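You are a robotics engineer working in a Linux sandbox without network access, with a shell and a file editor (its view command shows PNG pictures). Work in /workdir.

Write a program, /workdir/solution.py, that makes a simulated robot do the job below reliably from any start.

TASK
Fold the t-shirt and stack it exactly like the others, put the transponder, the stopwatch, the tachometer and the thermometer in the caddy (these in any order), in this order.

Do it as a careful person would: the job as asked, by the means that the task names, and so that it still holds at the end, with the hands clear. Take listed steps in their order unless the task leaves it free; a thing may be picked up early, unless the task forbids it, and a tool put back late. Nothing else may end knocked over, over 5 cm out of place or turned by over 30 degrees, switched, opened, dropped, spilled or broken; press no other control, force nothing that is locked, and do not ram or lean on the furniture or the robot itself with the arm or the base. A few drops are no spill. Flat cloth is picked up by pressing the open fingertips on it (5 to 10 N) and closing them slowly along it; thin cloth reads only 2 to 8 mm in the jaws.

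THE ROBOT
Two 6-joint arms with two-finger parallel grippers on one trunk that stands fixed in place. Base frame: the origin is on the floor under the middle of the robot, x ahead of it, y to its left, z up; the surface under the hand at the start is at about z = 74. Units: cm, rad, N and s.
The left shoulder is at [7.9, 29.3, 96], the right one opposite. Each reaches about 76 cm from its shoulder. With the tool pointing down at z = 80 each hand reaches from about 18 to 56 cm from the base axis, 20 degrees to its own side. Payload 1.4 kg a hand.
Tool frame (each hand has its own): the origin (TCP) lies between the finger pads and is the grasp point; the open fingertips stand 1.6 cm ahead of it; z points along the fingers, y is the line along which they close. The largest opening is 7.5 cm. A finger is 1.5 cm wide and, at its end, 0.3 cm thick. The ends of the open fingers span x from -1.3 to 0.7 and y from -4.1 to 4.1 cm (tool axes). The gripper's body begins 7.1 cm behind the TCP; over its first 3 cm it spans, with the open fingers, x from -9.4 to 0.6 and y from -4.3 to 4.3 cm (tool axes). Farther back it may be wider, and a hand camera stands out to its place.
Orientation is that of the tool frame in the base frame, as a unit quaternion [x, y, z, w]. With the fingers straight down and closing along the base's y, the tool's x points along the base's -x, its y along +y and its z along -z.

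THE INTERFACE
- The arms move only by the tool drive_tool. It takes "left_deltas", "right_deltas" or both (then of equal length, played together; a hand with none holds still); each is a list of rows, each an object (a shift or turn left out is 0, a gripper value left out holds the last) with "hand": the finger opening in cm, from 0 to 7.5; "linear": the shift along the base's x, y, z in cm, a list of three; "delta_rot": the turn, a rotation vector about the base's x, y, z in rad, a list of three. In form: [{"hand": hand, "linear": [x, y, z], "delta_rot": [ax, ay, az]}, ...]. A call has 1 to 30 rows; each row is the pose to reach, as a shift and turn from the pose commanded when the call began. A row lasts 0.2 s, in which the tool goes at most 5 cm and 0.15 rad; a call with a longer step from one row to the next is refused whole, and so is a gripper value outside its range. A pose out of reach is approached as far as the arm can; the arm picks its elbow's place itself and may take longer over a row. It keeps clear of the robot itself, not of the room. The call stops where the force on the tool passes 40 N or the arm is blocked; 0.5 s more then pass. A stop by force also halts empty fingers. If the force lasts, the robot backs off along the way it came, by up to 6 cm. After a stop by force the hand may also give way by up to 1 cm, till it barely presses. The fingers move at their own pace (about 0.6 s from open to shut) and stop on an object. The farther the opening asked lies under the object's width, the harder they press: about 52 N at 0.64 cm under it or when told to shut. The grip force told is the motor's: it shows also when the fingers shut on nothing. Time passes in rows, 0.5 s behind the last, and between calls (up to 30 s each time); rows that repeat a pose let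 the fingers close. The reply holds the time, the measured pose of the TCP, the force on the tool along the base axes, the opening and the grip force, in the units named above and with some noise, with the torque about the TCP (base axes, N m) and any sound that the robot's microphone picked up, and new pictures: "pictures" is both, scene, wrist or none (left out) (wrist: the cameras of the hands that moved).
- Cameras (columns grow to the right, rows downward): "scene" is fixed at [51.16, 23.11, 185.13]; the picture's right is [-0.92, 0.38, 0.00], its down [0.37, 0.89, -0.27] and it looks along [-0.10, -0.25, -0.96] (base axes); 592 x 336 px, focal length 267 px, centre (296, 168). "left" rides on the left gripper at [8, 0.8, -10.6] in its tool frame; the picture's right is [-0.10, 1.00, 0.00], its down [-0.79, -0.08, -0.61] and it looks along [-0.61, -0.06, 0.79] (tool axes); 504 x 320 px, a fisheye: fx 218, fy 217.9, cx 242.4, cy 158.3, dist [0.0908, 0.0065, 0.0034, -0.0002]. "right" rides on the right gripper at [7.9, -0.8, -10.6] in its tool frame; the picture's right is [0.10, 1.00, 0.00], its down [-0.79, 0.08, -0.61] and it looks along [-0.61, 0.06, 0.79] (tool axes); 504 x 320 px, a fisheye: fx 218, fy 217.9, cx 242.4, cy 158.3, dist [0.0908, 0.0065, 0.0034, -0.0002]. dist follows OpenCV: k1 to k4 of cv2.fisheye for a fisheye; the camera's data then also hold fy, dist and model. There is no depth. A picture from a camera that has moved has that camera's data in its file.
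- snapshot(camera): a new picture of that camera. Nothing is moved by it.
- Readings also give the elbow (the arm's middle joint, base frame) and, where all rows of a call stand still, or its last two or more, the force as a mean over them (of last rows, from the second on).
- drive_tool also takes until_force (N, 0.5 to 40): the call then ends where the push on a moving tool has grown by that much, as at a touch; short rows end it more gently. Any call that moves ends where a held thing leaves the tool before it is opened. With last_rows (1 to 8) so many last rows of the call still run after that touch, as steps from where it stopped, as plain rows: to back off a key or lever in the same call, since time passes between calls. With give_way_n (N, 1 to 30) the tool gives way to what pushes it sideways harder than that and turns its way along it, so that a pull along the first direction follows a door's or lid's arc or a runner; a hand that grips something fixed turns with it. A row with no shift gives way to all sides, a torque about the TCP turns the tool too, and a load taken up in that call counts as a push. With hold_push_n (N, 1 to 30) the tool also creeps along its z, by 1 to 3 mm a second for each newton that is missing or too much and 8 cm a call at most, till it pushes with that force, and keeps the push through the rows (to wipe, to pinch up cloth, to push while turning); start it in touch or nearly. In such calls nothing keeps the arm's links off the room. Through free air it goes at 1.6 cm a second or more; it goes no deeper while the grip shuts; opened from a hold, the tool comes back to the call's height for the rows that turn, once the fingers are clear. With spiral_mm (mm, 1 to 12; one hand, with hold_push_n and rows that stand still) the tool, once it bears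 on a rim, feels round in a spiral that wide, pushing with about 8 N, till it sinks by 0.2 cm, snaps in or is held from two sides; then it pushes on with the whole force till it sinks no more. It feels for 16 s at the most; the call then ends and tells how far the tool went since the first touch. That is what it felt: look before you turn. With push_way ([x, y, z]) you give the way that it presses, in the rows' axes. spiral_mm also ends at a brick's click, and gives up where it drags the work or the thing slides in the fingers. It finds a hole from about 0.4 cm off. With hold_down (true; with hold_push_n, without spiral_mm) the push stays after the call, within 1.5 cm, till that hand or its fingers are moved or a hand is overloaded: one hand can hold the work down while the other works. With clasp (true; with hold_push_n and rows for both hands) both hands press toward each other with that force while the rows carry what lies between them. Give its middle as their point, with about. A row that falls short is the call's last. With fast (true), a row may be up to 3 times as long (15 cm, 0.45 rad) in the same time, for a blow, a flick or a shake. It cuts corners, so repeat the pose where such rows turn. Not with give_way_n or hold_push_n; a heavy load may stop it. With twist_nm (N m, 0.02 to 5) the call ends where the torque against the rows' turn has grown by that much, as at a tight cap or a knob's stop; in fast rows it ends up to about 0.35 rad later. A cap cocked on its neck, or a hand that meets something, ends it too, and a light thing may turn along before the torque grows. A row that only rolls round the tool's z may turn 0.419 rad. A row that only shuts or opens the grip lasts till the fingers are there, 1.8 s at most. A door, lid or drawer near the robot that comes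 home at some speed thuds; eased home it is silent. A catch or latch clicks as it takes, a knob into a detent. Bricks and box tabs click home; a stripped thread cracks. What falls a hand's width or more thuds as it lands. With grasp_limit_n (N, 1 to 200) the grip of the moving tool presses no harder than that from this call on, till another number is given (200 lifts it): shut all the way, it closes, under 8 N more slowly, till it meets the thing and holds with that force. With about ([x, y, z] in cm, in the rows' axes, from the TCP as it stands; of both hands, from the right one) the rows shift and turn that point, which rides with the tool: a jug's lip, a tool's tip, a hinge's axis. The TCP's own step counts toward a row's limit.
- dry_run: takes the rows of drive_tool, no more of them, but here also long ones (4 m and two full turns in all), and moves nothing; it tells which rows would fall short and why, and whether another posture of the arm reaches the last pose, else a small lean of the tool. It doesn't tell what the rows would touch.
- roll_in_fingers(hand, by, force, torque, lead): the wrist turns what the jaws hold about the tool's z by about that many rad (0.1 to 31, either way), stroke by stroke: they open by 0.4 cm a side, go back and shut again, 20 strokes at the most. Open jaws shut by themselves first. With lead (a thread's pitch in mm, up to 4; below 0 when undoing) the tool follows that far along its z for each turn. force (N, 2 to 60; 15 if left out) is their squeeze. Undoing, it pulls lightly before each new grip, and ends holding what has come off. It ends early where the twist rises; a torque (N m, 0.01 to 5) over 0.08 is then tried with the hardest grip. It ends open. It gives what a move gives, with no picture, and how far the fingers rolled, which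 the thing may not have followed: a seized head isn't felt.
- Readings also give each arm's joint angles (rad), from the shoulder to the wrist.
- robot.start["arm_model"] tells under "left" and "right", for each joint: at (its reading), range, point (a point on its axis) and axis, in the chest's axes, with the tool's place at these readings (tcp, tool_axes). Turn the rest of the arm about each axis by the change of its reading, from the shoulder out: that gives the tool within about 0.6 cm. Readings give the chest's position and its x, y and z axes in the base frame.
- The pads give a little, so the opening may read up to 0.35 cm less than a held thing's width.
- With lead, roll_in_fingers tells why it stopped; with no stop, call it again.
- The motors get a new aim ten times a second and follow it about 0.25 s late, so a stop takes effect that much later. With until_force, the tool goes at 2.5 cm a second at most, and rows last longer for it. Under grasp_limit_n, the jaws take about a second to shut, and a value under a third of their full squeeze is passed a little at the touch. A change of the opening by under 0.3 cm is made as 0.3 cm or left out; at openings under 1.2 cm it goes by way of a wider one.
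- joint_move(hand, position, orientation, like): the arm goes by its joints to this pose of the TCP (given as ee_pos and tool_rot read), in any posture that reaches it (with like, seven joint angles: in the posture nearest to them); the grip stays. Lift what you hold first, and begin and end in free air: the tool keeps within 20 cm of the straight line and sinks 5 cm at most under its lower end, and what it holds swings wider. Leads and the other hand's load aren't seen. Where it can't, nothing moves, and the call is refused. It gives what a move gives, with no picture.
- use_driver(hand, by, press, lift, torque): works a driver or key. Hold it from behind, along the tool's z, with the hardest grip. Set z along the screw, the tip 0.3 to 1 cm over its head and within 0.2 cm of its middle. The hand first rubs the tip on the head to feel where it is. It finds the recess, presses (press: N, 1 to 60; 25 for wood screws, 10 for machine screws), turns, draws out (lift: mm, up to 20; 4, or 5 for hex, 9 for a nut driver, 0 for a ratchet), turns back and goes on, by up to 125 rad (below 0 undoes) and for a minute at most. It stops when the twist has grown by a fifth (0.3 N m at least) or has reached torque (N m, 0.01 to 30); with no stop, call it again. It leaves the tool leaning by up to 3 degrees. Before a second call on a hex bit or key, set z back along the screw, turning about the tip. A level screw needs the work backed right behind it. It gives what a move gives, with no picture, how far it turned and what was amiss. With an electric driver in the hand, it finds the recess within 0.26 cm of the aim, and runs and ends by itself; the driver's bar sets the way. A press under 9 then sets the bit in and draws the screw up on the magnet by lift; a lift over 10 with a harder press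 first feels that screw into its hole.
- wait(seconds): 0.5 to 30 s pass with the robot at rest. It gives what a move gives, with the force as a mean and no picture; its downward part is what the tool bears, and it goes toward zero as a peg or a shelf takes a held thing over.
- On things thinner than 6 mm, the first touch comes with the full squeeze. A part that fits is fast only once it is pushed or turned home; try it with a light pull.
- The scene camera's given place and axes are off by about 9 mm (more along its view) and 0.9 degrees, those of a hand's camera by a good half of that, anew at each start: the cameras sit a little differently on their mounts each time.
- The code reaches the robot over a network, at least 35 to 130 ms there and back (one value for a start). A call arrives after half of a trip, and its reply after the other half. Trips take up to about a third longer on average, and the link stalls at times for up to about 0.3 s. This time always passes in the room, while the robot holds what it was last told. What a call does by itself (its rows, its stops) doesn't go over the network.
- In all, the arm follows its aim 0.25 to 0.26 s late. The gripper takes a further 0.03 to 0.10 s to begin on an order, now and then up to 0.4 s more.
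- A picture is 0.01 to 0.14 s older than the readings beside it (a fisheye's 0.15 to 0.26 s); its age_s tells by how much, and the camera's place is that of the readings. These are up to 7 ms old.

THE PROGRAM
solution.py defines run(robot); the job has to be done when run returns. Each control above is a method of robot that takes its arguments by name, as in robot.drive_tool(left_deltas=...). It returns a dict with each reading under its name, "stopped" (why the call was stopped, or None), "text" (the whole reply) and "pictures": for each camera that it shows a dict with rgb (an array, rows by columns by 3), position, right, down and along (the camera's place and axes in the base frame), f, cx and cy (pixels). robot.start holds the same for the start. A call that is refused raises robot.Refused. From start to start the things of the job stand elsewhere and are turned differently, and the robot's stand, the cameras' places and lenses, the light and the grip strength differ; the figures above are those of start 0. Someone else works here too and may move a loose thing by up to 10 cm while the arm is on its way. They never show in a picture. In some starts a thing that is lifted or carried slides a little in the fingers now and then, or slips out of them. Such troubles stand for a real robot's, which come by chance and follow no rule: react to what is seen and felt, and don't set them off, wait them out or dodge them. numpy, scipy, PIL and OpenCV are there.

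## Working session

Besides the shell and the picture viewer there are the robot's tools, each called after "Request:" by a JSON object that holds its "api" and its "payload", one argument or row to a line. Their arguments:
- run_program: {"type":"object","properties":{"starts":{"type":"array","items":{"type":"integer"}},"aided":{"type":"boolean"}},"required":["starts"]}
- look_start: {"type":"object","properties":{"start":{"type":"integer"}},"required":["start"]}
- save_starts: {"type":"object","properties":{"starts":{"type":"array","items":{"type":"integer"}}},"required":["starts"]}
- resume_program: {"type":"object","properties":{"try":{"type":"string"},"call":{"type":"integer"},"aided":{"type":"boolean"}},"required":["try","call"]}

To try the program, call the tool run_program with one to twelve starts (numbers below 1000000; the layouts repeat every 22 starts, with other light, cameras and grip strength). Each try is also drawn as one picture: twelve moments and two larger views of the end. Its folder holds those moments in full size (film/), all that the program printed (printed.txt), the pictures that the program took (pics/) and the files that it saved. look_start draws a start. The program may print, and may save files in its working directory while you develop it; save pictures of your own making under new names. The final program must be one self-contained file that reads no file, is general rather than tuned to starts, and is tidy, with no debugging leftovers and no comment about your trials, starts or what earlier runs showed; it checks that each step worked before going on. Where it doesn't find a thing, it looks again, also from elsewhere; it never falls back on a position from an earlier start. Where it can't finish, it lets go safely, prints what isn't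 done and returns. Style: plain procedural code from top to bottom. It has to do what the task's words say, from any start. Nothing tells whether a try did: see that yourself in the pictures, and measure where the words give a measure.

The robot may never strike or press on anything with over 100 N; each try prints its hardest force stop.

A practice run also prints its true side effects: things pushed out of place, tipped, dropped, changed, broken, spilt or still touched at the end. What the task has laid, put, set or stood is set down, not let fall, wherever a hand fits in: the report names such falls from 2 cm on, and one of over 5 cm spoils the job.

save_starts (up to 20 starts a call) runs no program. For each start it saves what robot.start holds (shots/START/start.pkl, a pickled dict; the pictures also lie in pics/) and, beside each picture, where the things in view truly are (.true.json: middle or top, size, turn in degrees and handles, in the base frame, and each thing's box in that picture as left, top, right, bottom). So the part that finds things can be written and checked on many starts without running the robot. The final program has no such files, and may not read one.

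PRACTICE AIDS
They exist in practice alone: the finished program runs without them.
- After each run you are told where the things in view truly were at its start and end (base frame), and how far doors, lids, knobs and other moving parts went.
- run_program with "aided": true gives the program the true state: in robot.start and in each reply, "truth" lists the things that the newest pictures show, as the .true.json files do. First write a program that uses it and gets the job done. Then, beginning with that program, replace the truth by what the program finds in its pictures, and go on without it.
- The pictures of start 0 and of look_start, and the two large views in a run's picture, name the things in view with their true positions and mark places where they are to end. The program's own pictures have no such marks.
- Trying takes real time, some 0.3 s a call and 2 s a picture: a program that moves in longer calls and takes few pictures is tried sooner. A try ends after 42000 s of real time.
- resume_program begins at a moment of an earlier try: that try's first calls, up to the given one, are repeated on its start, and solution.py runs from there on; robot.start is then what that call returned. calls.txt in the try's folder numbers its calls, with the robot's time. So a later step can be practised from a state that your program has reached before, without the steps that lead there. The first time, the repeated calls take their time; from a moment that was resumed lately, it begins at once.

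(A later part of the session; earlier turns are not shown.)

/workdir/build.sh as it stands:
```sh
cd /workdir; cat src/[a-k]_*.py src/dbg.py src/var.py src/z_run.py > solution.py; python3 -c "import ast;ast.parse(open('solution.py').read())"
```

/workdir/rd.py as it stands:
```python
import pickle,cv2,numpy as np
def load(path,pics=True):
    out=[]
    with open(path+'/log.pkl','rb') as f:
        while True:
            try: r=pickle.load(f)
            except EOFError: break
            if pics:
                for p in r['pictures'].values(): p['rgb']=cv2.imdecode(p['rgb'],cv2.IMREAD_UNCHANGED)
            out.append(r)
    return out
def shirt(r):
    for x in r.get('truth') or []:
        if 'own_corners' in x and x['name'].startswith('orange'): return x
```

```bash
cd /workdir; cat src/k_items.py
```

```text
# ---------------------------------------------------------------- the instruments

HALF_SIZE = {"tachometer": (3.2, 1.7), "transponder": (1.7, 1.3), "thermometer": (3.3, 1.4), "stopwatch": (2.6, 2.4)}
SLOTS = {"transponder": (3.6, -4.1), "thermometer": (3.2, 2.0), "stopwatch": (-2.6, -3.9), "tachometer": (-3.2, 3.2)}
CARRY_HEIGHT = 4.6


def locate_instruments(rig, picture):
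    """Updates the boxes of the instruments that the picture shows whole, and gives their names."""
    outlines = {name: find_mark(picture, name) for name in SLOTS}
    outlines = {name: outline for name, outline in outlines.items() if outline is not None}
    for name, outline in outlines.items():
        _, _, angle, length, width, top = box_round(outline, TABLE + 2)
        if name == "stopwatch":
            display = morph(covered(outline), cv2.MORPH_ERODE, 3) & ~colour_mask(plan_view(picture, TABLE + 1), name)
            for patch in patches(display, 20)[:1]:
                angle, width, length = box_round(PLAN[patch], top)[2:5]
        rig["boxes"][name] = (*hull_centre(outline), angle + np.pi / 2 * (width > length), *HALF_SIZE[name], top)
    return set(outlines)


def look_at_instruments(rig):
    """Finds the instruments and the caddy from above, or else with the left hand's camera. Gives the names seen."""
    overview(rig)
    picture = take_picture(rig, "scene")
    rig["boxes"]["caddy"] = caddy = find_caddy(picture) or rig["boxes"]["caddy"]
    seen = locate_instruments(rig, picture)
    for x, y, z in ((caddy[0] - 4, -3, 22), (38, -6, 24), (50, -9, 20), (46, 3, 18), (40, -30, 26)):
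        if len(seen) < len(SLOTS):
            drive(rig, *free_way(rig, {"left": pose_at("left", [x, caddy[1] + y, TABLE + z])}, {"left": 7.5}, 2))
            seen |= locate_instruments(rig, take_picture(rig, "left"))
    note_items(rig, seen)
    return seen


def boxes_beside(rig, name):
    """All that an instrument and the fingers on it have to keep clear of, with the caddy as its four walls."""
    caddy = np.array(rig["boxes"]["caddy"])
    walls = [(*placed(caddy, 7.8 * level(angle)[:2]), caddy[2] + angle, 0.2, 8, CADDY_TOP)
             for angle in np.pi / 2 * np.arange(4)]
    return [box for other, box in rig["boxes"].items() if other not in (name, "caddy")] + walls


def hand_corners(pose, gap):
    """The two fingertips and the corners of the gripper's body at this opening."""
    half = [(-0.3, gap / 2 + 0.35, 1.6), (0, gap / 2 + 2.7, -6.4), (-8, gap / 2 + 2.7, -6.4), (-9.4, 4.3, -7.1),
            (-9.4, 4.3, -10.1)]
    return pose[0] + np.array([(x, sign * y, z) for x, y, z in half for sign in (1, -1)]) @ pose[1].T


def plan_grip(rig, name):
    """How to grip an instrument: the fingertips' point, the tool's axes, their tilt aside, and the opening; or None."""
    box, others, best = rig["boxes"][name], boxes_beside(rig, name), (np.inf, None)
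    for tilt, spare, quarter, skew, lean in itertools.product((0, 0.17, -0.17, 0.3, -0.3), (2.6, 1.5), range(4),
                                                              0.18 * np.arange(-4, 5), 0.12 * np.arange(-2, 7)):
        width = 2 * box[4 - quarter % 2]
        gap = min(width / np.cos(skew) + abs(skew) + spare, 7.5)
        cost = ((1 if name == "stopwatch" else 4) * skew ** 2 + 2 * (lean - 0.05) ** 2 - 2 * min(lean, 0) + 18 * tilt ** 2
                + 0.1 * width + 2 * max(width - 4.8, 0) + 0.6 * (2.6 - spare))
        axes = tool_axes(box[2] + quarter * np.pi / 2 + skew, lean) @ turn([tilt, 0, 0])
        point = at_height(box, TOUCH_LEVEL + abs(tilt) * width / 2) + 1.5 * axes[2, 1] * axes[:, 1] * [1, 1, 0]
        pose = tip_pose(point, axes)
        q, margin = joints_for("left", *pose)
        if margin > 0.1 and cost < best[0]:
            corners = np.vstack([hand_corners(pose, gap), hand_corners(pose, width)[:2]])
            cost += (0.03 * q[5] ** 2 + 3 * max(0.75 - q[2], 0) + failed_before(rig, pose)
                     + 3 * (np.maximum(1.2 - box_gaps(others, corners), 0) ** 2).sum()
                     + 9 * max(0.6 - box_gaps([rig["boxes"]["bound"]], corners).min(), 0)
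                     + 2 * (np.maximum(0.8 - room_gaps(others, arm_balls("left", pose)), 0) ** 2).sum())
            best = min(best, (cost, (point, axes, tilt, gap)), key=lambda option: option[0])
    return best[1]


def left_at(rig, point, axes, height=0.0, force=0.0):
    return {"left": aimed(rig, "left", within_reach("left", *tip_pose(point + height * UP, axes)), force)}


def touch_down(rig, point, axes, force=2.0):
    """Lowers the left fingertips lightly onto the point from just above it. False if they meet something else."""
    point = point + np.clip(point - true_tip(rig, "left"), -1, 1) * [0.6, 0.6, 0]
    return (drive(rig, stage(left_at(rig, point, axes, 0.2), step=0.9), stage(left_at(rig, point, axes, 0, force), hold=1))
            and true_tip(rig, "left")[2] < point[2] + 1)


def open_and_rise(rig, gap):
    point, axes = true_tip(rig, "left"), rig["aim"]["left"][1]
    drive(rig, stage(hands={"left": min(gap, 7.5)}, hold=1), stage(shifted(rig, ["left"], 4.5 * UP), step=1.5),
          stage(left_at(rig, point + max(30 - point[0], 0) * level(0), axes, 14)), grasp_limit_n=200)


def take_instrument(rig, name):
    """The left hand looks closely at an instrument, grips it and lifts it. Gives axes that hold it level, or None."""
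    seen = False
    for distance in (9, 13, 9):
        plan = plan_grip(rig, name)
        if plan is None:
            return None
        point, axes, _, gap = plan
        above = point - distance * axes[:, 2]
        above[1] -= max(2.5 - box_gaps([rig["boxes"]["bound"]], hand_corners(tip_pose(above, axes), 7.5)).min(), 0)
        drive(rig, *free_way(rig, left_at(rig, above, axes), {"left": 7.5}))
        seen = name in locate_instruments(rig, take_picture(rig, "left"))
        if seen and np.linalg.norm(point[:2] - rig["boxes"][name][:2]) < 2.5:
            break
    point, axes, tilt, gap = plan_grip(rig, name) or plan
    note_items(rig, [name], "GRIP", seen, axes[:, 2].round(2).tolist(), round(wrapped(yaw_of(axes) - rig["boxes"][name][2]), 2), tilt)
    if not seen and not failed_before(rig, tip_pose(point, axes)):
        rig["failed grips"].append(tip_pose(point, axes))
        return None
    force = 3.5 if any(np.linalg.norm(place - point) < 4 for place, _ in rig["failed grips"]) else 2
    if (drive(rig, stage(hands={"left": gap}), stage(left_at(rig, point, axes, 4), step=2, hold=1))
            and touch_down(rig, point, axes, force) and drive(rig, stage(hands={"left": 0}, hold=1), grasp_limit_n=30)
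            and 1.2 < opening(rig, "left") < gap - 0.7
            and drive(rig, stage(left_at(rig, at_height(point, TOUCH_LEVEL), axes, CARRY_HEIGHT), step=1.7))):
        return axes @ turn([-tilt, 0, 0])
    rig["failed grips"].append(tip_pose(point, axes))
    open_and_rise(rig, gap)
    return None


def set_down(rig, axes, point, yaw):
    """Carries the instrument low to this point and lowers it there, or just beside it. False if there is no room."""
    start, caddy = at_height(true_tip(rig, "left"), TOUCH_LEVEL), rig["boxes"]["caddy"]
    aside = np.minimum(start, [np.inf, start[1] + box_gaps([rig["boxes"]["bound"]], [start])[0] - 11, np.inf])
    inward, height = unit(at_height(caddy, point[2]) - point), CARRY_HEIGHT + 0.7 * (box_gaps([caddy], [start, point]).min() < 0)
    stages = [stage(left_at(rig, place, axes, height), step=2) for place in (start, aside)]
    axes = turn((yaw - yaw_of(axes)) * UP) @ axes
    if box_gaps([caddy], [point])[0] < 0 < box_gaps([caddy], [start])[0]:
        gate = at_height(placed(np.array(caddy), [CADDY_HALF[0] + 4, 0]), CADDY_TOP + 3.3)
        stages.append(stage(left_at(rig, gate, axes), step=2.5))
    for place in point + np.outer([0, 1, -0.8], inward):
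        if (drive(rig, *stages, stage(left_at(rig, place, axes, height), step=2.5, hold=1))
                and touch_down(rig, place, axes) or opening(rig, "left") < 1.2):
            note("SET", point, true_tip(rig, "left"))
            return True
        stages = []
    return False


def set_aside(rig, name, axes):
    spot = free_spot(rig, name)[0]
    set_down(rig, axes, at_height(spot, TOUCH_LEVEL), spot[2])
    open_and_rise(rig, opening(rig, "left") + 2)


def room_round(rig, name, frames):
    """The gaps that an instrument in each of these frames, with the fingers beside it, leaves to all else."""
    (length, width), others = HALF_SIZE[name], boxes_beside(rig, name)
    points = np.vstack([rim(CORNERS * [length + 0.5, width])[0], CORNERS * [0.8, width + 1.2]])
    return np.array([box_gaps(others, np.insert(placed(frame, points), 2, TABLE - 9, axis=1)).min() for frame in frames])


def free_spot(rig, name):
    """The place for an instrument, within easy reach and out of the shirt's way, with most room round it; and that room."""
    frames = np.array([[x, y, bearing("left", (x, y))] for x in np.arange(rig["boxes"]["caddy"][0] + 12, 63)
                       for y in rig["middle"] + np.arange(31, 56)])
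    gaps = np.minimum(room_round(rig, name, frames) - 0.5, box_gaps([rig["boxes"]["bound"]], frames) - 6.5)
    best = np.argmax(np.minimum(gaps, 2.5) - 0.02 * np.linalg.norm(frames[:, :2] - rig["boxes"][name][:2], axis=1)
                     - 0.15 * np.maximum(np.linalg.norm(frames[:, :2] - ARM_BASE["left"][:2], axis=1) - 50, 0))
    return frames[best], gaps[best]


def free_slot(rig, name):
    """The place in the caddy, near the instrument's own, where it lies clear of the walls and the others."""
    caddy, places = np.array(rig["boxes"]["caddy"]), np.mgrid[-4.8:5:0.4, -4.8:3.7:0.4].reshape(2, -1).T
    gaps = room_round(rig, name, np.insert(placed(caddy, places), 2, caddy[2] + np.pi / 2, axis=1))
    return placed(caddy, places[np.argmax(np.minimum(gaps, 0.9) - 0.15 * np.linalg.norm(places - SLOTS[name], axis=1))])


def make_room(rig):
    """Moves aside the instruments that lie where the shirt will be spread."""
    for _ in range(5):
        seen = look_at_instruments(rig)
        edges = {name: placed(np.array(rig["boxes"][name]), CORNERS * HALF_SIZE[name])[:, 1].min() for name in seen}
        names = [name for name in seen if edges[name] < rig["middle"] + 28 and free_spot(rig, name)[1] > 0.5]
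        if not names:
            return
        name = min(names, key=edges.get)
        axes = take_instrument(rig, name)
        if axes is not None:
            set_aside(rig, name, axes)


def overhang(rig, name):
    """How far an instrument reaches out over the caddy's floor; below 0 it lies inside."""
    ends = placed(np.array(rig["boxes"][name]), CORNERS * [HALF_SIZE[name][0] + 0.7 * (name == "thermometer"), 0.5])
    return np.abs(seen_from(np.array(rig["boxes"]["caddy"]), ends)).max() - CADDY_HALF[0]


def fill_caddy(rig):
    """Puts the instruments in the caddy; one that is gripped at a slant is first set down nearer and gripped anew."""
    tries, drifts, last = dict.fromkeys(SLOTS, 0), [np.zeros(2)], {}
    while True:
        seen = look_at_instruments(rig)
        drifts += [rig["boxes"][name][:2] - place[:2] for name, place in last.items()
                   if name in seen and np.linalg.norm(rig["boxes"][name][:2] - place[:2]) < 2.5] * 2
        outside = [name for name in SLOTS if name not in seen or overhang(rig, name) > 0.15 * tries[name] - 0.15]
        names, last = [name for name in outside if name in seen and tries[name] < 7], {}
        if not names:
            break
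        name = min(names, key=tries.get)
        tries[name] += 1
        axes, caddy = take_instrument(rig, name), np.array(rig["boxes"]["caddy"])
        if axes is None:
            continue
        slot = at_height(free_slot(rig, name) - np.mean(drifts, 0), TOUCH_LEVEL + 0.4)
        if -0.38 < axes[2, 0] < 0.05 and set_down(rig, axes, slot, caddy[2] + np.pi / 2):
            last = {name: true_tip(rig, "left")}
            open_and_rise(rig, opening(rig, "left") + 1.4)
        else:
            set_aside(rig, name, axes)
    if outside:
        raise GivenUp("not in the caddy: " + ", ".join(outside))
```

```bash
cd /workdir; ls -la runs/019_start21 runs/019_start31 runs/022_start31; ls -la runs/*/log.pkl | awk '{print $5/1e6, $9}' | tail -50; ls v | head -30; du -sh v shots; cat si.py; cat sub.py; cat res.py
```

```text
runs/019_start21:
total 20392
drwxr-xr-x   2 agent agent     4096 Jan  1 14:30 .
drwxr-xr-x 135 agent agent     4096 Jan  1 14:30 ..
-rw-r--r--   1 agent agent    10609 Jan  1  1970 calls.txt
-rw-r--r--   1 agent agent  1142261 Jan  1  1970 film.png
-rw-r--r--   1 agent agent 19577601 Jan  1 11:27 log.pkl
-rw-r--r--   1 agent agent    42279 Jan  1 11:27 log.txt
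-rw-r--r--   1 agent agent       55 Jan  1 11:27 printed.txt
-rw-r--r--   1 agent agent    89823 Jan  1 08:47 solution.py

runs/019_start31:
total 15764
drwxr-xr-x   2 agent agent     4096 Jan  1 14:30 .
drwxr-xr-x 135 agent agent     4096 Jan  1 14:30 ..
-rw-r--r--   1 agent agent     6640 Jan  1  1970 calls.txt
-rw-r--r--   1 agent agent  1376333 Jan  1  1970 film.png
-rw-r--r--   1 agent agent 14619532 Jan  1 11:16 log.pkl
-rw-r--r--   1 agent agent    25357 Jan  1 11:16 log.txt
-rw-r--r--   1 agent agent       15 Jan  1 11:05 printed.txt
-rw-r--r--   1 agent agent    89823 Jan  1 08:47 solution.py

runs/022_start31:
total 6232
drwxr-xr-x   2 agent agent    4096 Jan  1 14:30 .
drwxr-xr-x 135 agent agent    4096 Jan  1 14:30 ..
-rw-r--r--   1 agent agent    3436 Jan  1  1970 calls.txt
-rw-r--r--   1 agent agent 1342402 Jan  1  1970 film.png
-rw-r--r--   1 agent agent 4920060 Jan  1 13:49 log.pkl
-rw-r--r--   1 agent agent    5349 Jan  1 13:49 log.txt
-rw-r--r--   1 agent agent       0 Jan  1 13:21 printed.txt
-rw-r--r--   1 agent agent   93386 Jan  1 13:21 solution.py
11.1088 runs/016_start11/log.pkl
8.45268 runs/016_start12/log.pkl
8.30458 runs/016_start13/log.pkl
17.2919 runs/016_start14/log.pkl
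8.47632 runs/016_start18/log.pkl
8.34392 runs/016_start20/log.pkl
12.7843 runs/016_start21/log.pkl
26.0789 runs/016_start4/log.pkl
7.43243 runs/016_start5/log.pkl
10.6773 runs/016_start8/log.pkl
10.7936 runs/016_start9/log.pkl
7.62975 runs/017_start0/log.pkl
12.1945 runs/017_start1/log.pkl
9.73514 runs/017_start10/log.pkl
13.762 runs/017_start11/log.pkl
7.16366 runs/017_start2/log.pkl
8.83739 runs/017_start3/log.pkl
7.87955 runs/017_start4/log.pkl
12.9292 runs/017_start5/log.pkl
7.46809 runs/017_start6/log.pkl
12.4743 runs/017_start7/log.pkl
11.8443 runs/017_start8/log.pkl
12.0285 runs/017_start9/log.pkl
11.4908 runs/018_start10/log.pkl
12.3248 runs/018_start11/log.pkl
10.8152 runs/018_start12/log.pkl
13.1959 runs/018_start13/log.pkl
10.9903 runs/018_start14/log.pkl
13.4418 runs/018_start15/log.pkl
10.3988 runs/018_start16/log.pkl
10.3454 runs/018_start17/log.pkl
10.8019 runs/018_start18/log.pkl
10.13 runs/018_start19/log.pkl
13.1392 runs/018_start20/log.pkl
16.4166 runs/018_start21/log.pkl
19.5776 runs/019_start21/log.pkl
12.0664 runs/019_start22/log.pkl
15.7782 runs/019_start23/log.pkl
10.7938 runs/019_start24/log.pkl
15.356 runs/019_start25/log.pkl
14.4371 runs/019_start26/log.pkl
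12.2914 runs/019_start27/log.pkl
13.7627 runs/019_start28/log.pkl
13.2221 runs/019_start29/log.pkl
17.7215 runs/019_start30/log.pkl
14.6195 runs/019_start31/log.pkl
15.9557 runs/019_start32/log.pkl
0.689193 runs/020_start31/log.pkl
4.16735 runs/021_start31/log.pkl
4.92006 runs/022_start31/log.pkl
a.txt
b.txt
cal_016_start10.pkl
cal_016_start11.pkl
cal_016_start12.pkl
cal_016_start13.pkl
cal_016_start14.pkl
cal_016_start18.pkl
cal_016_start21.pkl
cal_017_start0.pkl
cal_017_start1.pkl
cal_017_start10.pkl
cal_017_start11.pkl
cal_017_start2.pkl
cal_017_start3.pkl
cal_017_start4.pkl
cal_017_start5.pkl
cal_017_start6.pkl
cal_017_start7.pkl
cal_017_start8.pkl
cal_017_start9.pkl
cal_018_start10.pkl
cal_018_start11.pkl
cal_018_start12.pkl
cal_018_start13.pkl
cal_018_start14.pkl
cal_018_start15.pkl
cal_018_start16.pkl
cal_018_start17.pkl
cal_018_start18.pkl
621M	v
89M	shots
import sys,re
run=sys.argv[1]
for s in sys.argv[2:]:
    out=[]
    for l in open(f'runs/{run}_start{s}/log.txt'):
        l=re.sub(r' +',' ',l.strip()).replace('[ ','[')
        if l.startswith('#'):
            n=l.split()[0]; who=l.split()[3].split('/')[-2:]; last=l
            if '!!' in l: out.append(f"{n}!{who[-1]}:"+re.sub(r"; the commanded.*|\(the readings.*|out of reach, approached as far as the arm can|the force on the tool passed its|\(left hand\)|[\[\]']","",l.split('!!')[1])[:110])
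            elif who==['take_instrument','touch_down']: out.append(n+'z'+re.search(r'L\[\S+ \S+ ([\d.]+)',l).group(1))
        elif l.startswith('ITEMS GRIP'): out.append('\n   '+l[11:])
        elif l.startswith('SET'): out.append('SET')
        elif l.startswith('DRY'): out.append('DRY')
    print(s,':',' '.join(out),last.split()[1:3])
def sub(f,a,b):
    f='/workdir/src/'+f; s=open(f).read(); assert s.count(a)==1,(f,s.count(a),a); open(f,'w').write(s.replace(a,b))
def fn(f,name,new):
    import re
    f='/workdir/src/'+f; s=open(f).read(); m=re.search(r'^def '+name+r'\(.*?(?=^\S|\Z)',s,re.S|re.M); assert m,name
    open(f,'w').write(s[:m.start()]+(new.strip('\n')+'\n\n\n' if new else '')+s[m.end():])
# res.py try n 'python settings': builds solution.py for a resume from the snapshot n of that try
import sys,os,base64,pickle
from rd import *
os.system('sh build.sh')
r=load('runs/'+sys.argv[1],False)[int(sys.argv[2])]
open('solution.py','a').write(f"\nRIG={base64.b64encode(pickle.dumps(r['rig'])).decode()!r}\n{sys.argv[3]}\n"); print('own call',r['call'],r['who'])
```

```bash
cd /workdir; export OMP_NUM_THREADS=1; python si.py 019 21 30; cat runs/019_start21/printed.txt runs/019_start30/printed.txt; python summ.py 019 21 22 23 24 25 26 27 28 29 30 31 32 | cut -c1-400
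```

```text
21 : 
   True [0.63, 0.19, -0.75] 0.0 0 the[70.3 23.9]e[2. 0.8]a1t0 #35z76.2 
   True [0.65, -0.09, -0.75] -0.36 0 the[70. 23.5]e[1.7 0.4]a-3t0 #47z75.9 
   True [0.64, 0.16, -0.75] 0.0 0 the[70.4 23.9]e[2.1 0.8]a-2t0 #56z76.2 
   True [0.65, -0.08, -0.75] -0.36 0 the[69.9 23.4]e[1.6 0.3]a-2t0 #68z75.8 
   True [0.59, -0.16, -0.79] -0.17 0.3 the[69.9 23.8]e[1.6 0.7]a-3t0 #77z76.3 #79!withdraw: stopped in row 11 : the arm was blocked DRY DRY #119!glide: left hand : row 15 (row 15: the arm is stretched; short by 1.1 cm and 0.035 rad) #126!pinch: stopped in row 26 (right hand): the arm was blocked #149!withdraw: stopped in row 9 : the arm was blocked #166!pinch: stopped in row 18 (right hand): the arm was blocked #175!withdraw: stopped in row 9 (right hand): the arm was blocked #178!pinch: stopped in row 23 (right hand): the arm was blocked 
   True [0.0, 0.0, -1.0] -3.14 0 tra[48.4 26.4]e[0.4 0.6]a0t0 #190z76.8 SET 
   True [0.61, 0.08, -0.79] 0.19 0.3 the[70. 23.9]e[1.7 0.8]a-0t0 #203z77.5 #213!take_instrument: stopped in row 4 : the arm was blocked #214!take_instrument: stopped in row 1 : the arm was blocked #215!take_instrument: stopped in row 1 : the arm was blocked 
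   True [0.27, 0.5, -0.83] 0.36 0 sto[56.6 43.4]e[0.5 0.9]a-1t0 #223z75.1 SET 
   True [0.0, 0.0, -1.0] -3.14 0 tac[50.4 34.9]e[0.3 1. ]a0t0 #235z75.8 #237!take_instrument: stopped in row 4 : the held thing left the tool 
   True [0.63, 0.18, -0.75] 0.0 0 the[70.2 24. ]e[1.9 0.9]a0t0 #246z76.5 
   True [0.0, 0.0, -1.0] -3.14 0 sto[42.8 40.7]e[0.1 1.1]a2t0 #254z76.6 SET 
   True [0.0, 0.0, -1.0] 0.0 0 tac[50.3 34.7]e[0.2 0.8]a-1t0 #266z75.7 SET 
   True [0.57, -0.36, -0.74] -0.65 0.17 the[70.2 23.7]e[1.9 0.6]a-3t0 #278z76.5 
   True [0.6, -0.14, -0.79] -0.17 0.3 the[69.9 23.8]e[1.6 0.7]a-1t0 #287z76.9 #289!withdraw: stopped in row 11 : the arm was blocked 
   True [0.65, -0.08, -0.75] -0.36 0 the[70.6 23.7]e[2.3 0.6]a-2t0 #296z76.1 
   True [0.61, 0.08, -0.79] 0.19 0.3 the[70. 24.]e[1.7 0.9]a-1t0 #305z76.8 
   True [0.64, 0.16, -0.75] 0.0 0 the[70.2 23.9]e[1.9 0.8]a-2t0 #314z76.5 ['t=684.3', 'real=9599']
30 : 
   True [0.14, -0.09, -0.99] 2.96 -0.17 the[63. 23.]e[0.4 0.4]a-0t0 #32z76.6 
   True [0.34, 0.35, -0.87] -0.08 0.17 the[63.5 22.9]e[0.9 0.3]a-2t0 #42z76.6 
   True [0.38, 0.41, -0.83] -0.36 0 the[63.2 23. ]e[0.6 0.4]a-0t0 #52z76.5 
   True [0.44, 0.38, -0.81] -0.28 0.17 the[66. 22.]e[0.1 -0. ]a-1t0 #61z76.2 #63!withdraw: stopped in row 12 : the arm was blocked 
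   True [0.31, -0.06, -0.95] 2.92 -0.3 the[66.5 22.2]e[0.6 0.2]a1t0 #72z72.2 #75!withdraw: stopped in row 15 : the arm was blocked 
   True [0.0, 0.0, -1.0] -3.14 0 tra[46.8 21.4]e[-0.1 0.3]a-4t0 #178z76. DRY DRY SET 
   True [0.56, -0.41, -0.72] -2.4 -0.3 the[70.8 20.6]e[0.2 0.4]a3t0 #190z76.6 
   True [0.08, 0.34, -0.94] 0.36 0 sto[47.3 40.8]e[0. -0.2]a0t0 #198z75.5 SET 
   True [0.0, 0.0, -1.0] 0.0 0 tac[47.3 32.1]e[0.2 0.1]a-0t0 #211z75.8 SET 
   True [0.65, 0.24, -0.72] -0.92 0.3 the[70.7 20.4]e[0.1 0.2]a2t0 #224z76.4 
   True [0.55, -0.43, -0.72] -2.4 -0.3 the[70.8 20.5]e[0.2 0.3]a1t0 #232z76.7 
   True [0.66, -0.04, -0.75] -1.57 0 the[70.6 20.5]e[0. 0.3]a2t0 #241z76. 
   True [0.61, -0.25, -0.75] -1.93 0 the[70.6 20.3]e[0. 0.1]a3t0 #250z76.2 
   True [0.65, 0.24, -0.72] -0.92 0.3 the[70.6 20.3]e[0. 0.1]a1t0 #259z76.4 
   True [0.56, -0.42, -0.72] -2.4 -0.3 the[70.7 20.6]e[0.1 0.4]a2t0 #267z76.5 ['t=590.8', 'real=9196']
Not done: time
Not done: not in the caddy: thermometer
Not done: time
Not done: not in the caddy: thermometer
21 : #79!look_at_shirt/withdraw: stopped in row 11 (left hand): the arm was blocked |#81 a5.9 A248 |#88 a2.4 A290 L53 |#101 a3.1 A740 GUESS |#108 a3.4 A1531U TOP |#115 a3.4 A1506U TOP #119!lay_anew/glide: left hand : row 15 (row 15: the arm is stretched; short by 1.1 cm and |#125 a1.6 A1443U SIDE #126!lay_anew/pinch: stopped in row 26 (right hand): the arm was blocked |#133 a0.1 A1548U FOLD |#143 
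22 : |#51 a3.4 A273 |#58 a3.3 A307 L44 L47 |#80 a5.8 A918U GUESS |#87 a6.2 A1030 L54 |#100 a5.4 A887 GUESS |#107 a6.0 A1553U SIDE |#114 a0.2 A1456U SIDE* |#121 a0.2 A1646 SIDE* t=None real=8458
23 : |#53 a6.0 A275 L48 |#66 a4.1 A1028 GUESS |#73 a2.9 A1175 TOP |#80 a1.4 A1237U SIDE |#87 a0.1 A1749U FOLD |#97 STRIP a0.1 A820 SIDE* |#104 a0.1 A1506 SIDE* |#111 a0.1 A1654U FOLD |#121 STRIP STACK JUTS [2.5 2.6 2. ] PRINT [1.9 3.9] 3.0 END False L50 |#154 a5.5 A874 GUESS t=None real=9693
24 : |#40 a5.8 A265 L42 L54 |#62 a4.0 A1102U TOP* |#69 a1.7 A1444 SIDE #70!lay_anew/pinch: the right forearm leant on something, up to 7 N #71!lay_anew/pinch: the left forearm leant on something, up to 6 N |#76 a0.1 A1451 SIDE* |#83 a6.2 A1402U SIDE* |#90 a1.6 A1355 SIDE |#97 a5.0 A1462 TOP* |#104 a3.4 A1159U GUESS |#111 a6.3 A1463 SIDE* t=None real=8408
25 : |#52 a5.7 A267 L40 L49 |#74 a5.9 A810 GUESS |#81 a6.0 A1410 SIDE* |#88 a0.2 A1352U FOLD |#98 STRIP STACK JUTS [5.9 3.2 1.6] END False L48 |#131 a4.1 A649 L54 t=None real=8965
26 : |#54 a2.5 A265 L50 |#67 a1.5 A799 GUESS |#74 a6.0 A1559U FOLD |#84 STRIP a0.2 A1004U SIDE* |#91 a0.4 A1326 SIDE* |#98 a0.3 A1568U FOLD |#108 STRIP STACK JUTS [5.6 2.9 0.5] PRINT [1.1 3.7] 3.0 END False L38 L54 |#150 a1.5 A1108 SIDE* t=None real=9087
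27 : |#53 a0.8 A278 L46 |#66 a1.5 A1204 SIDE* |#73 a0.1 A1299U SIDE* |#80 a0.1 A1398 SIDE* |#87 a6.2 A1518U SIDE |#94 a6.2 A1505U FOLD |#104 STRIP a0.1 A957U SIDE* |#111 a0.0 A1236 SIDE* |#118 a0.1 A1498U FOLD |#128 STRIP a0.1 A1010 SIDE* t=None real=8261
28 : |#58 a3.4 A282 #59!pick_up_corner/pinch: stopped in row 19 (left hand): the arm was blocked |#66 a5.4 A263 L49 |#79 a5.7 A887 GUESS |#86 a0.3 A1330 SIDE* #92!look_at_shirt/withdraw: stopped in row 14 (left hand): the arm was blocked |#94 a0.3 A1331 SIDE* |#101 a0.3 A1326 SIDE* #107!look_at_shirt/withdraw: stopped in row 13 (left hand): the arm was blocked |#109 a0.3 A1306 SIDE* #110!lay_anew/
29 : |#54 a5.7 A277 L38 L50 |#76 a5.6 A990U TOP* |#83 a1.6 A1353 SIDE |#90 a1.7 A1331 SIDE |#97 a0.1 A1454 SIDE* |#104 a0.2 A1586U FOLD |#114 STRIP a0.1 A948U SIDE |#121 a0.2 A1246U FOLD |#131 STRIP a0.1 A965U SIDE t=None real=8651
30 : #63!overview/withdraw: stopped in row 12 (left hand): the arm was blocked #75!look_at_shirt/withdraw: stopped in row 15 (left hand): the arm was blocked |#77 a0.2 A273 L48 |#90 a4.3 A1013 TOP* |#97 a1.5 A1344 SIDE |#104 a0.1 A1494 SIDE* |#111 a0.3 A1541U FOLD |#121 STRIP a0.3 A1161U SIDE |#128 a0.0 A1397U FOLD |#138 STRIP a0.2 A1059U SIDE |#145 a6.1 A1323U SIDE* |#154 a0.1 A1504 SIDE* t=None 
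31 : |#39 a2.5 A283 L51 |#52 a4.1 A1042 TOP* |#59 a1.7 A1536 SIDE |#66 a0.1 A1456 SIDE* |#73 a0.1 A1589U FOLD |#83 STRIP STACK JUTS [6.7 1.2 0. ] PRINT [1.1 5.1] 1.9 END False L54 |#116 a3.8 A930 GUESS t=None real=8267
32 : |#75 a0.1 A277 L53 |#88 a5.8 A1177U TOP |#96 a1.5 A1420U SIDE |#103 a0.2 A1537U SIDE* |#110 a0.2 A1526U SIDE* |#117 a0.2 A1524U SIDE* |#124 a0.2 A1522U SIDE |#131 a0.2 A1637U FOLD |#141 STRIP STACK JUTS [3.7 4.5 3.4] END False L45 L54 |#183 a1.6 A902 GUESS t=None real=9925
```

```bash
cd /workdir; cat lg.sh view5.py rd.py; sh lg.sh 019 21 26 50 220; echo; sh lg.sh 019 30 26 75 220
```

```text
# lg.sh run start from to
awk -v a=$3 -v b=$4 '{if (substr($1,1,1)=="#") n=substr($1,2)+0; if (n>=a && n<=b) print}' runs/$1_start$2/log.txt | grep -v "settle $" | sed 's/real=[0-9]* //; s/fill_caddy\///; s/make_room\///; s/spread_shirt\///; s/; the commanded.*//; s/  */ /g; s/\[ /[/g' | cut -c1-${5:-190}
from rd import *
import sys
# view5.py run cols width start:n+cam ...   (cam l r s)
ims=[];L={};W=int(sys.argv[3])
for a in sys.argv[4:]:
    s,b=a.split(':'); log=L.get(s) or L.setdefault(s,load(f'runs/{sys.argv[1]}_start{s}'))
    for x in b.split(','):
        p=log[int(x[:-1])]['pictures'].get(dict(l='left',r='right',s='scene')[x[-1]])
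        if p is None: print('none',s,x); continue
        im=cv2.resize(p['rgb'][:,:,::-1],(W,int(W*.635))); cv2.putText(im,f"{s}:{x}",(3,15),0,0.5,(0,255,255)); ims.append(im)
c=int(sys.argv[2]); ims+=[0*ims[0]]*(-len(ims)%c)
cv2.imwrite('v/s.png',np.vstack([np.hstack(ims[i:i+c]) for i in range(0,len(ims),c)]))
import pickle,cv2,numpy as np
def load(path,pics=True):
    out=[]
    with open(path+'/log.pkl','rb') as f:
        while True:
            try: r=pickle.load(f)
            except EOFError: break
            if pics:
                for p in r['pictures'].values(): p['rgb']=cv2.imdecode(p['rgb'],cv2.IMREAD_UNCHANGED)
            out.append(r)
    return out
def shirt(r):
    for x in r.get('truth') or []:
        if 'own_corners' in x and x['name'].startswith('orange'): return x
#27 t=None survey 
BOX bound [50. 70. 0. 60. 20. 200.] None
BOX transponder [48.8 26.5 0.3 1.2 1.4 76. ] ('err', array([0.8, 0.7]), 7.1)
BOX stopwatch [57.1 43.3 0.3 2.3 2.2 76. ] ('err', array([1. , 0.8]), -24.1)
BOX tachometer [50.9 34.8 0.2 1.5 3.1 76. ] ('err', array([0.8, 0.9]), -0.1)
BOX thermometer [69.7 23.7 0.3 2.9 1.2 76. ] ('err', array([1.4, 0.6]), -0.9)
BOX pile [30.6 -39.8 -0. 11.4 10.3 78.1] ('err', array([-0.1, 0.5]), -5.0)
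BOX caddy [28.9 33. -0. 8. 8. 77.5] ('err', array([0.7, 1.3]), -0.8)
BOX basket [63.9 -42.9 1.3 12.7 16.2 84.5] None
#28 t=35.9 look_at_instruments/overview/withdraw L[21.1 14.1 102.8] F[0 0 -3] g0.0/43 R[21.2 -13.9 103. ] F[4 0 1] g0.0/44 
#29 t=None look_at_instruments 
ITEMS sto[57.2 43.4]e[1.1 0.9]a3t0 tac[51. 34.8]e[0.9 0.9]a-0t0 the[69.7 23.8]e[1.4 0.7]a-1t0 tra[48.9 26.5]e[0.9 0.7]a7t0 cad[28.9 33. ]e[0.7 1.3]a-1t0
#30 t=39.7 take_instrument L[62.9 21.7 81.3] F[-8 3 0] g7.5/0 
#33 t=None take_instrument 
ITEMS GRIP True [0.63, 0.19, -0.75] 0.0 0 the[70.3 23.9]e[2. 0.8]a1t0
#34 t=44.8 take_instrument L[69.4 23.3 80.2] F[5 -1 0] g5.4/0 
#35 t=47.0 take_instrument/touch_down L[69.8 23.5 76.2] F[0 0 0] g5.4/0 
#36 t=49.3 take_instrument/open_and_rise L[68.8 23.7 89.8] F[-6 0 -2] g5.4/0 
#37 t=52.3 look_at_instruments/overview/withdraw L[21.2 14.1 102.4] F[1 1 -2] g0.0/45 R[21.1 -13.9 103. ] F[0 0 0] g0.0/44 
#38 t=None look_at_instruments 
#39 t=54.6 look_at_instruments L[24.9 30. 95.9] F[0 -1 2] g7.48/0 
#41 t=None look_at_instruments 
ITEMS sto[57.2 43.4]e[1.1 0.9]a3t0 tac[51.8 34.6]e[1.7 0.7]a-2t0 the[71.7 23.3]e[3.4 0.2]a-3t0 tra[49.4 26.1]e[1.4 0.3]a86t0 cad[28.8 33. ]e[0.6 1.3]a-1t0
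#42 t=59.4 take_instrument L[64.7 24.6 81.2] F[-8 1 1] g7.48/0 
#45 t=None take_instrument 
ITEMS GRIP True [0.65, -0.09, -0.75] -0.36 0 the[70. 23.5]e[1.7 0.4]a-3t0
#46 t=64.2 take_instrument L[69. 23.8 79.9] F[-3 1 0] g5.96/0 
#47 t=66.3 take_instrument/touch_down L[69.3 23.4 75.9] F[-2 0 1] g5.96/0 
#48 t=68.9 take_instrument/open_and_rise L[68.1 23.8 89.6] F[-2 0 -1] g5.96/0 
#49 t=71.9 look_at_instruments/overview/withdraw L[20.7 14.1 102.9] F[-1 3 -3] g0.0/46 R[21.1 -13.9 103. ] F[1 1 1] g0.0/44 
#50 t=None look_at_instruments 
ITEMS sto[57.2 43.4]e[1.1 0.9]a3t0 tac[51. 34.8]e[0.9 0.9]a-0t0 the[69.7 23.7]e[1.4 0.6]a-1t0 tra[48.9 26.5]e[0.9 0.7]a7t0 cad[28.8 33. ]e[0.6 1.3]a-1t0

#26 t=None look_at_instruments 
ITEMS sto[46.8 41. ]e[-0.5 0. ]a-56t0 tac[46.7 32.2]e[-0.4 0.2]a1t0 the[62.5 23.3]e[-0.1 0.7]a-2t0 tra[53.1 22. ]e[-0.2 0.1]a2t0 cad[27.6 31.9]e[-0.6 0.2]a0t0
#27 t=36.1 take_instrument L[60.4 24. 85.2] F[-6 0 -1] g7.5/0 
#30 t=None take_instrument 
ITEMS GRIP True [0.14, -0.09, -0.99] 2.96 -0.17 the[63. 23.]e[0.4 0.4]a-0t0
#31 t=40.9 take_instrument L[63.2 22.9 80.3] F[6 -2 -1] g5.61/0 
#32 t=43.0 take_instrument/touch_down L[62.9 22.9 76.6] F[0 0 1] g5.61/0 
#33 t=45.3 take_instrument/open_and_rise L[62.7 22.6 89.8] F[-4 1 0] g5.61/0 
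#34 t=48.5 look_at_instruments/overview/withdraw L[21.1 14.3 102.4] F[0 1 -2] g0.0/37 R[21.2 -14. 103. ] F[0 1 0] g0.0/37 
#35 t=None look_at_instruments 
ITEMS sto[46.8 41. ]e[-0.5 0. ]a7t0 tac[46.7 32.1]e[-0.4 0.1]a1t0 the[62.5 23.2]e[-0.1 0.6]a-2t0 tra[53.1 22. ]e[-0.2 0.1]a2t0 cad[27.6 31.9]e[-0.6 0.2]a1t0
#36 t=52.4 take_instrument L[59.2 20.9 83.5] F[-6 1 -1] g7.5/0 
#40 t=None take_instrument 
ITEMS GRIP True [0.34, 0.35, -0.87] -0.08 0.17 the[63.5 22.9]e[0.9 0.3]a-2t0
#41 t=58.4 take_instrument L[62.9 22.4 79.9] F[-5 0 0] g5.4/0 
#42 t=60.5 take_instrument/touch_down L[63.6 22.3 76.6] F[-2 -1 2] g5.4/0 
#43 t=62.9 take_instrument/open_and_rise L[63.2 22.2 89.9] F[3 -1 -1] g5.4/0 
#44 t=66.2 look_at_instruments/overview/withdraw L[20.9 14. 102.5] F[1 -1 -1] g0.0/35 R[21.2 -14. 103. ] F[0 0 0] g0.0/37 
#45 t=None look_at_instruments 
ITEMS sto[46.8 41. ]e[-0.5 0. ]a7t0 tac[46.7 32.2]e[-0.4 0.2]a1t0 the[62.5 23.2]e[-0.1 0.6]a-2t0 tra[53. 22.1]e[-0.3 0.2]a-16t0 cad[27.6 31.9]e[-0.6 0.2]a1t0
#46 t=69.9 take_instrument L[60.7 23.5 84.8] F[-8 1 0] g7.5/0 
#50 t=None take_instrument 
ITEMS GRIP True [0.38, 0.41, -0.83] -0.36 0 the[63.2 23. ]e[0.6 0.4]a-0t0
#51 t=79.0 take_instrument L[63.1 22.2 80.4] F[0 1 0] g6.01/0 
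#52 t=81.1 take_instrument/touch_down L[63. 22.6 76.5] F[-5 1 0] g6.01/0 
#53 t=83.4 take_instrument/open_and_rise L[62.4 22.6 89.8] F[6 -2 -1] g6.01/0 
#54 t=86.3 look_at_instruments/overview/withdraw L[21.2 14.2 102.3] F[1 0 -2] g0.0/39 R[21.2 -14. 103. ] F[0 0 0] g0.0/37 
#55 t=None look_at_instruments 
ITEMS sto[46.8 41. ]e[-0.5 0. ]a34t0 tac[46.7 32.1]e[-0.4 0.1]a1t0 the[65.8 22.5]e[-0.1 0.5]a-2t0 tra[53. 22.]e[-0.3 0.1]a-16t0 cad[27.6 31.9]e[-0.6 0.2]a1t0
#56 t=90.1 take_instrument L[61.2 18.2 82.5] F[-2 1 1] g7.5/0 
#59 t=None take_instrument 
ITEMS GRIP True [0.44, 0.38, -0.81] -0.28 0.17 the[66. 22.]e[0.1 -0. ]a-1t0
#60 t=95.1 take_instrument L[65. 21.6 79.4] F[9 -2 0] g5.61/0 
#61 t=97.2 take_instrument/touch_down L[66.1 21.5 76.2] F[1 1 0] g5.61/0 
#62 t=99.6 take_instrument/open_and_rise L[65.5 21.3 88.7] F[-2 1 -2] g5.61/0 
#63 t=103.2 look_at_instruments/overview/withdraw L[20.5 14.5 101.9] F[-2 4 -4] g0.0/34 R[21.2 -14. 103. ] F[0 -1 0] g0.0/37 !! ['stopped in row 12 (left hand): the arm was blocked
#64 t=104.2 look_at_instruments/overview/withdraw L[21.2 13.8 103. ] F[2 -2 0] g0.0/35 R[21.1 -13.9 103. ] F[1 1 1] g0.0/37 
#65 t=None look_at_instruments 
ITEMS sto[46.8 41. ]e[-0.5 0. ]a34t0 tac[46.7 32.1]e[-0.4 0.1]a2t0 the[65.8 22.5]e[-0.1 0.5]a-2t0 tra[53. 22.1]e[-0.3 0.2]a-16t0 cad[27.6 31.9]e[-0.6 0.2]a0t0
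#66 t=108.2 take_instrument L[63.1 23.9 84.5] F[-3 1 0] g7.5/0 
#70 t=None take_instrument 
ITEMS GRIP True [0.31, -0.06, -0.95] 2.92 -0.3 the[66.5 22.2]e[0.6 0.2]a1t0
#71 t=114.0 take_instrument L[67. 21.6 82. ] F[-10 3 1] g5.61/0 
#72 t=116.4 take_instrument/touch_down L[63.4 22.7 72.2] F[4 -1 -2] g5.61/0 
#73 t=119.7 take_instrument L[65.4 22.4 75.7] F[0 -1 4] g0.0/36 
#74 t=122.7 take_instrument/open_and_rise L[67. 21.6 93.1] F[0 1 0] g5.67/0 
PLACE [49.45, -21.76, 0.18] 7.3
#75 t=127.0 fold_sides/look_at_shirt/withdraw L[21.9 35.7 100.6] F[-2 0 -3] g5.67/0 R[21.7 -44.7 101. ] F[0 1 0] g0.0/37 !! ['stopped in row 15 (left hand): the arm was blocked
```

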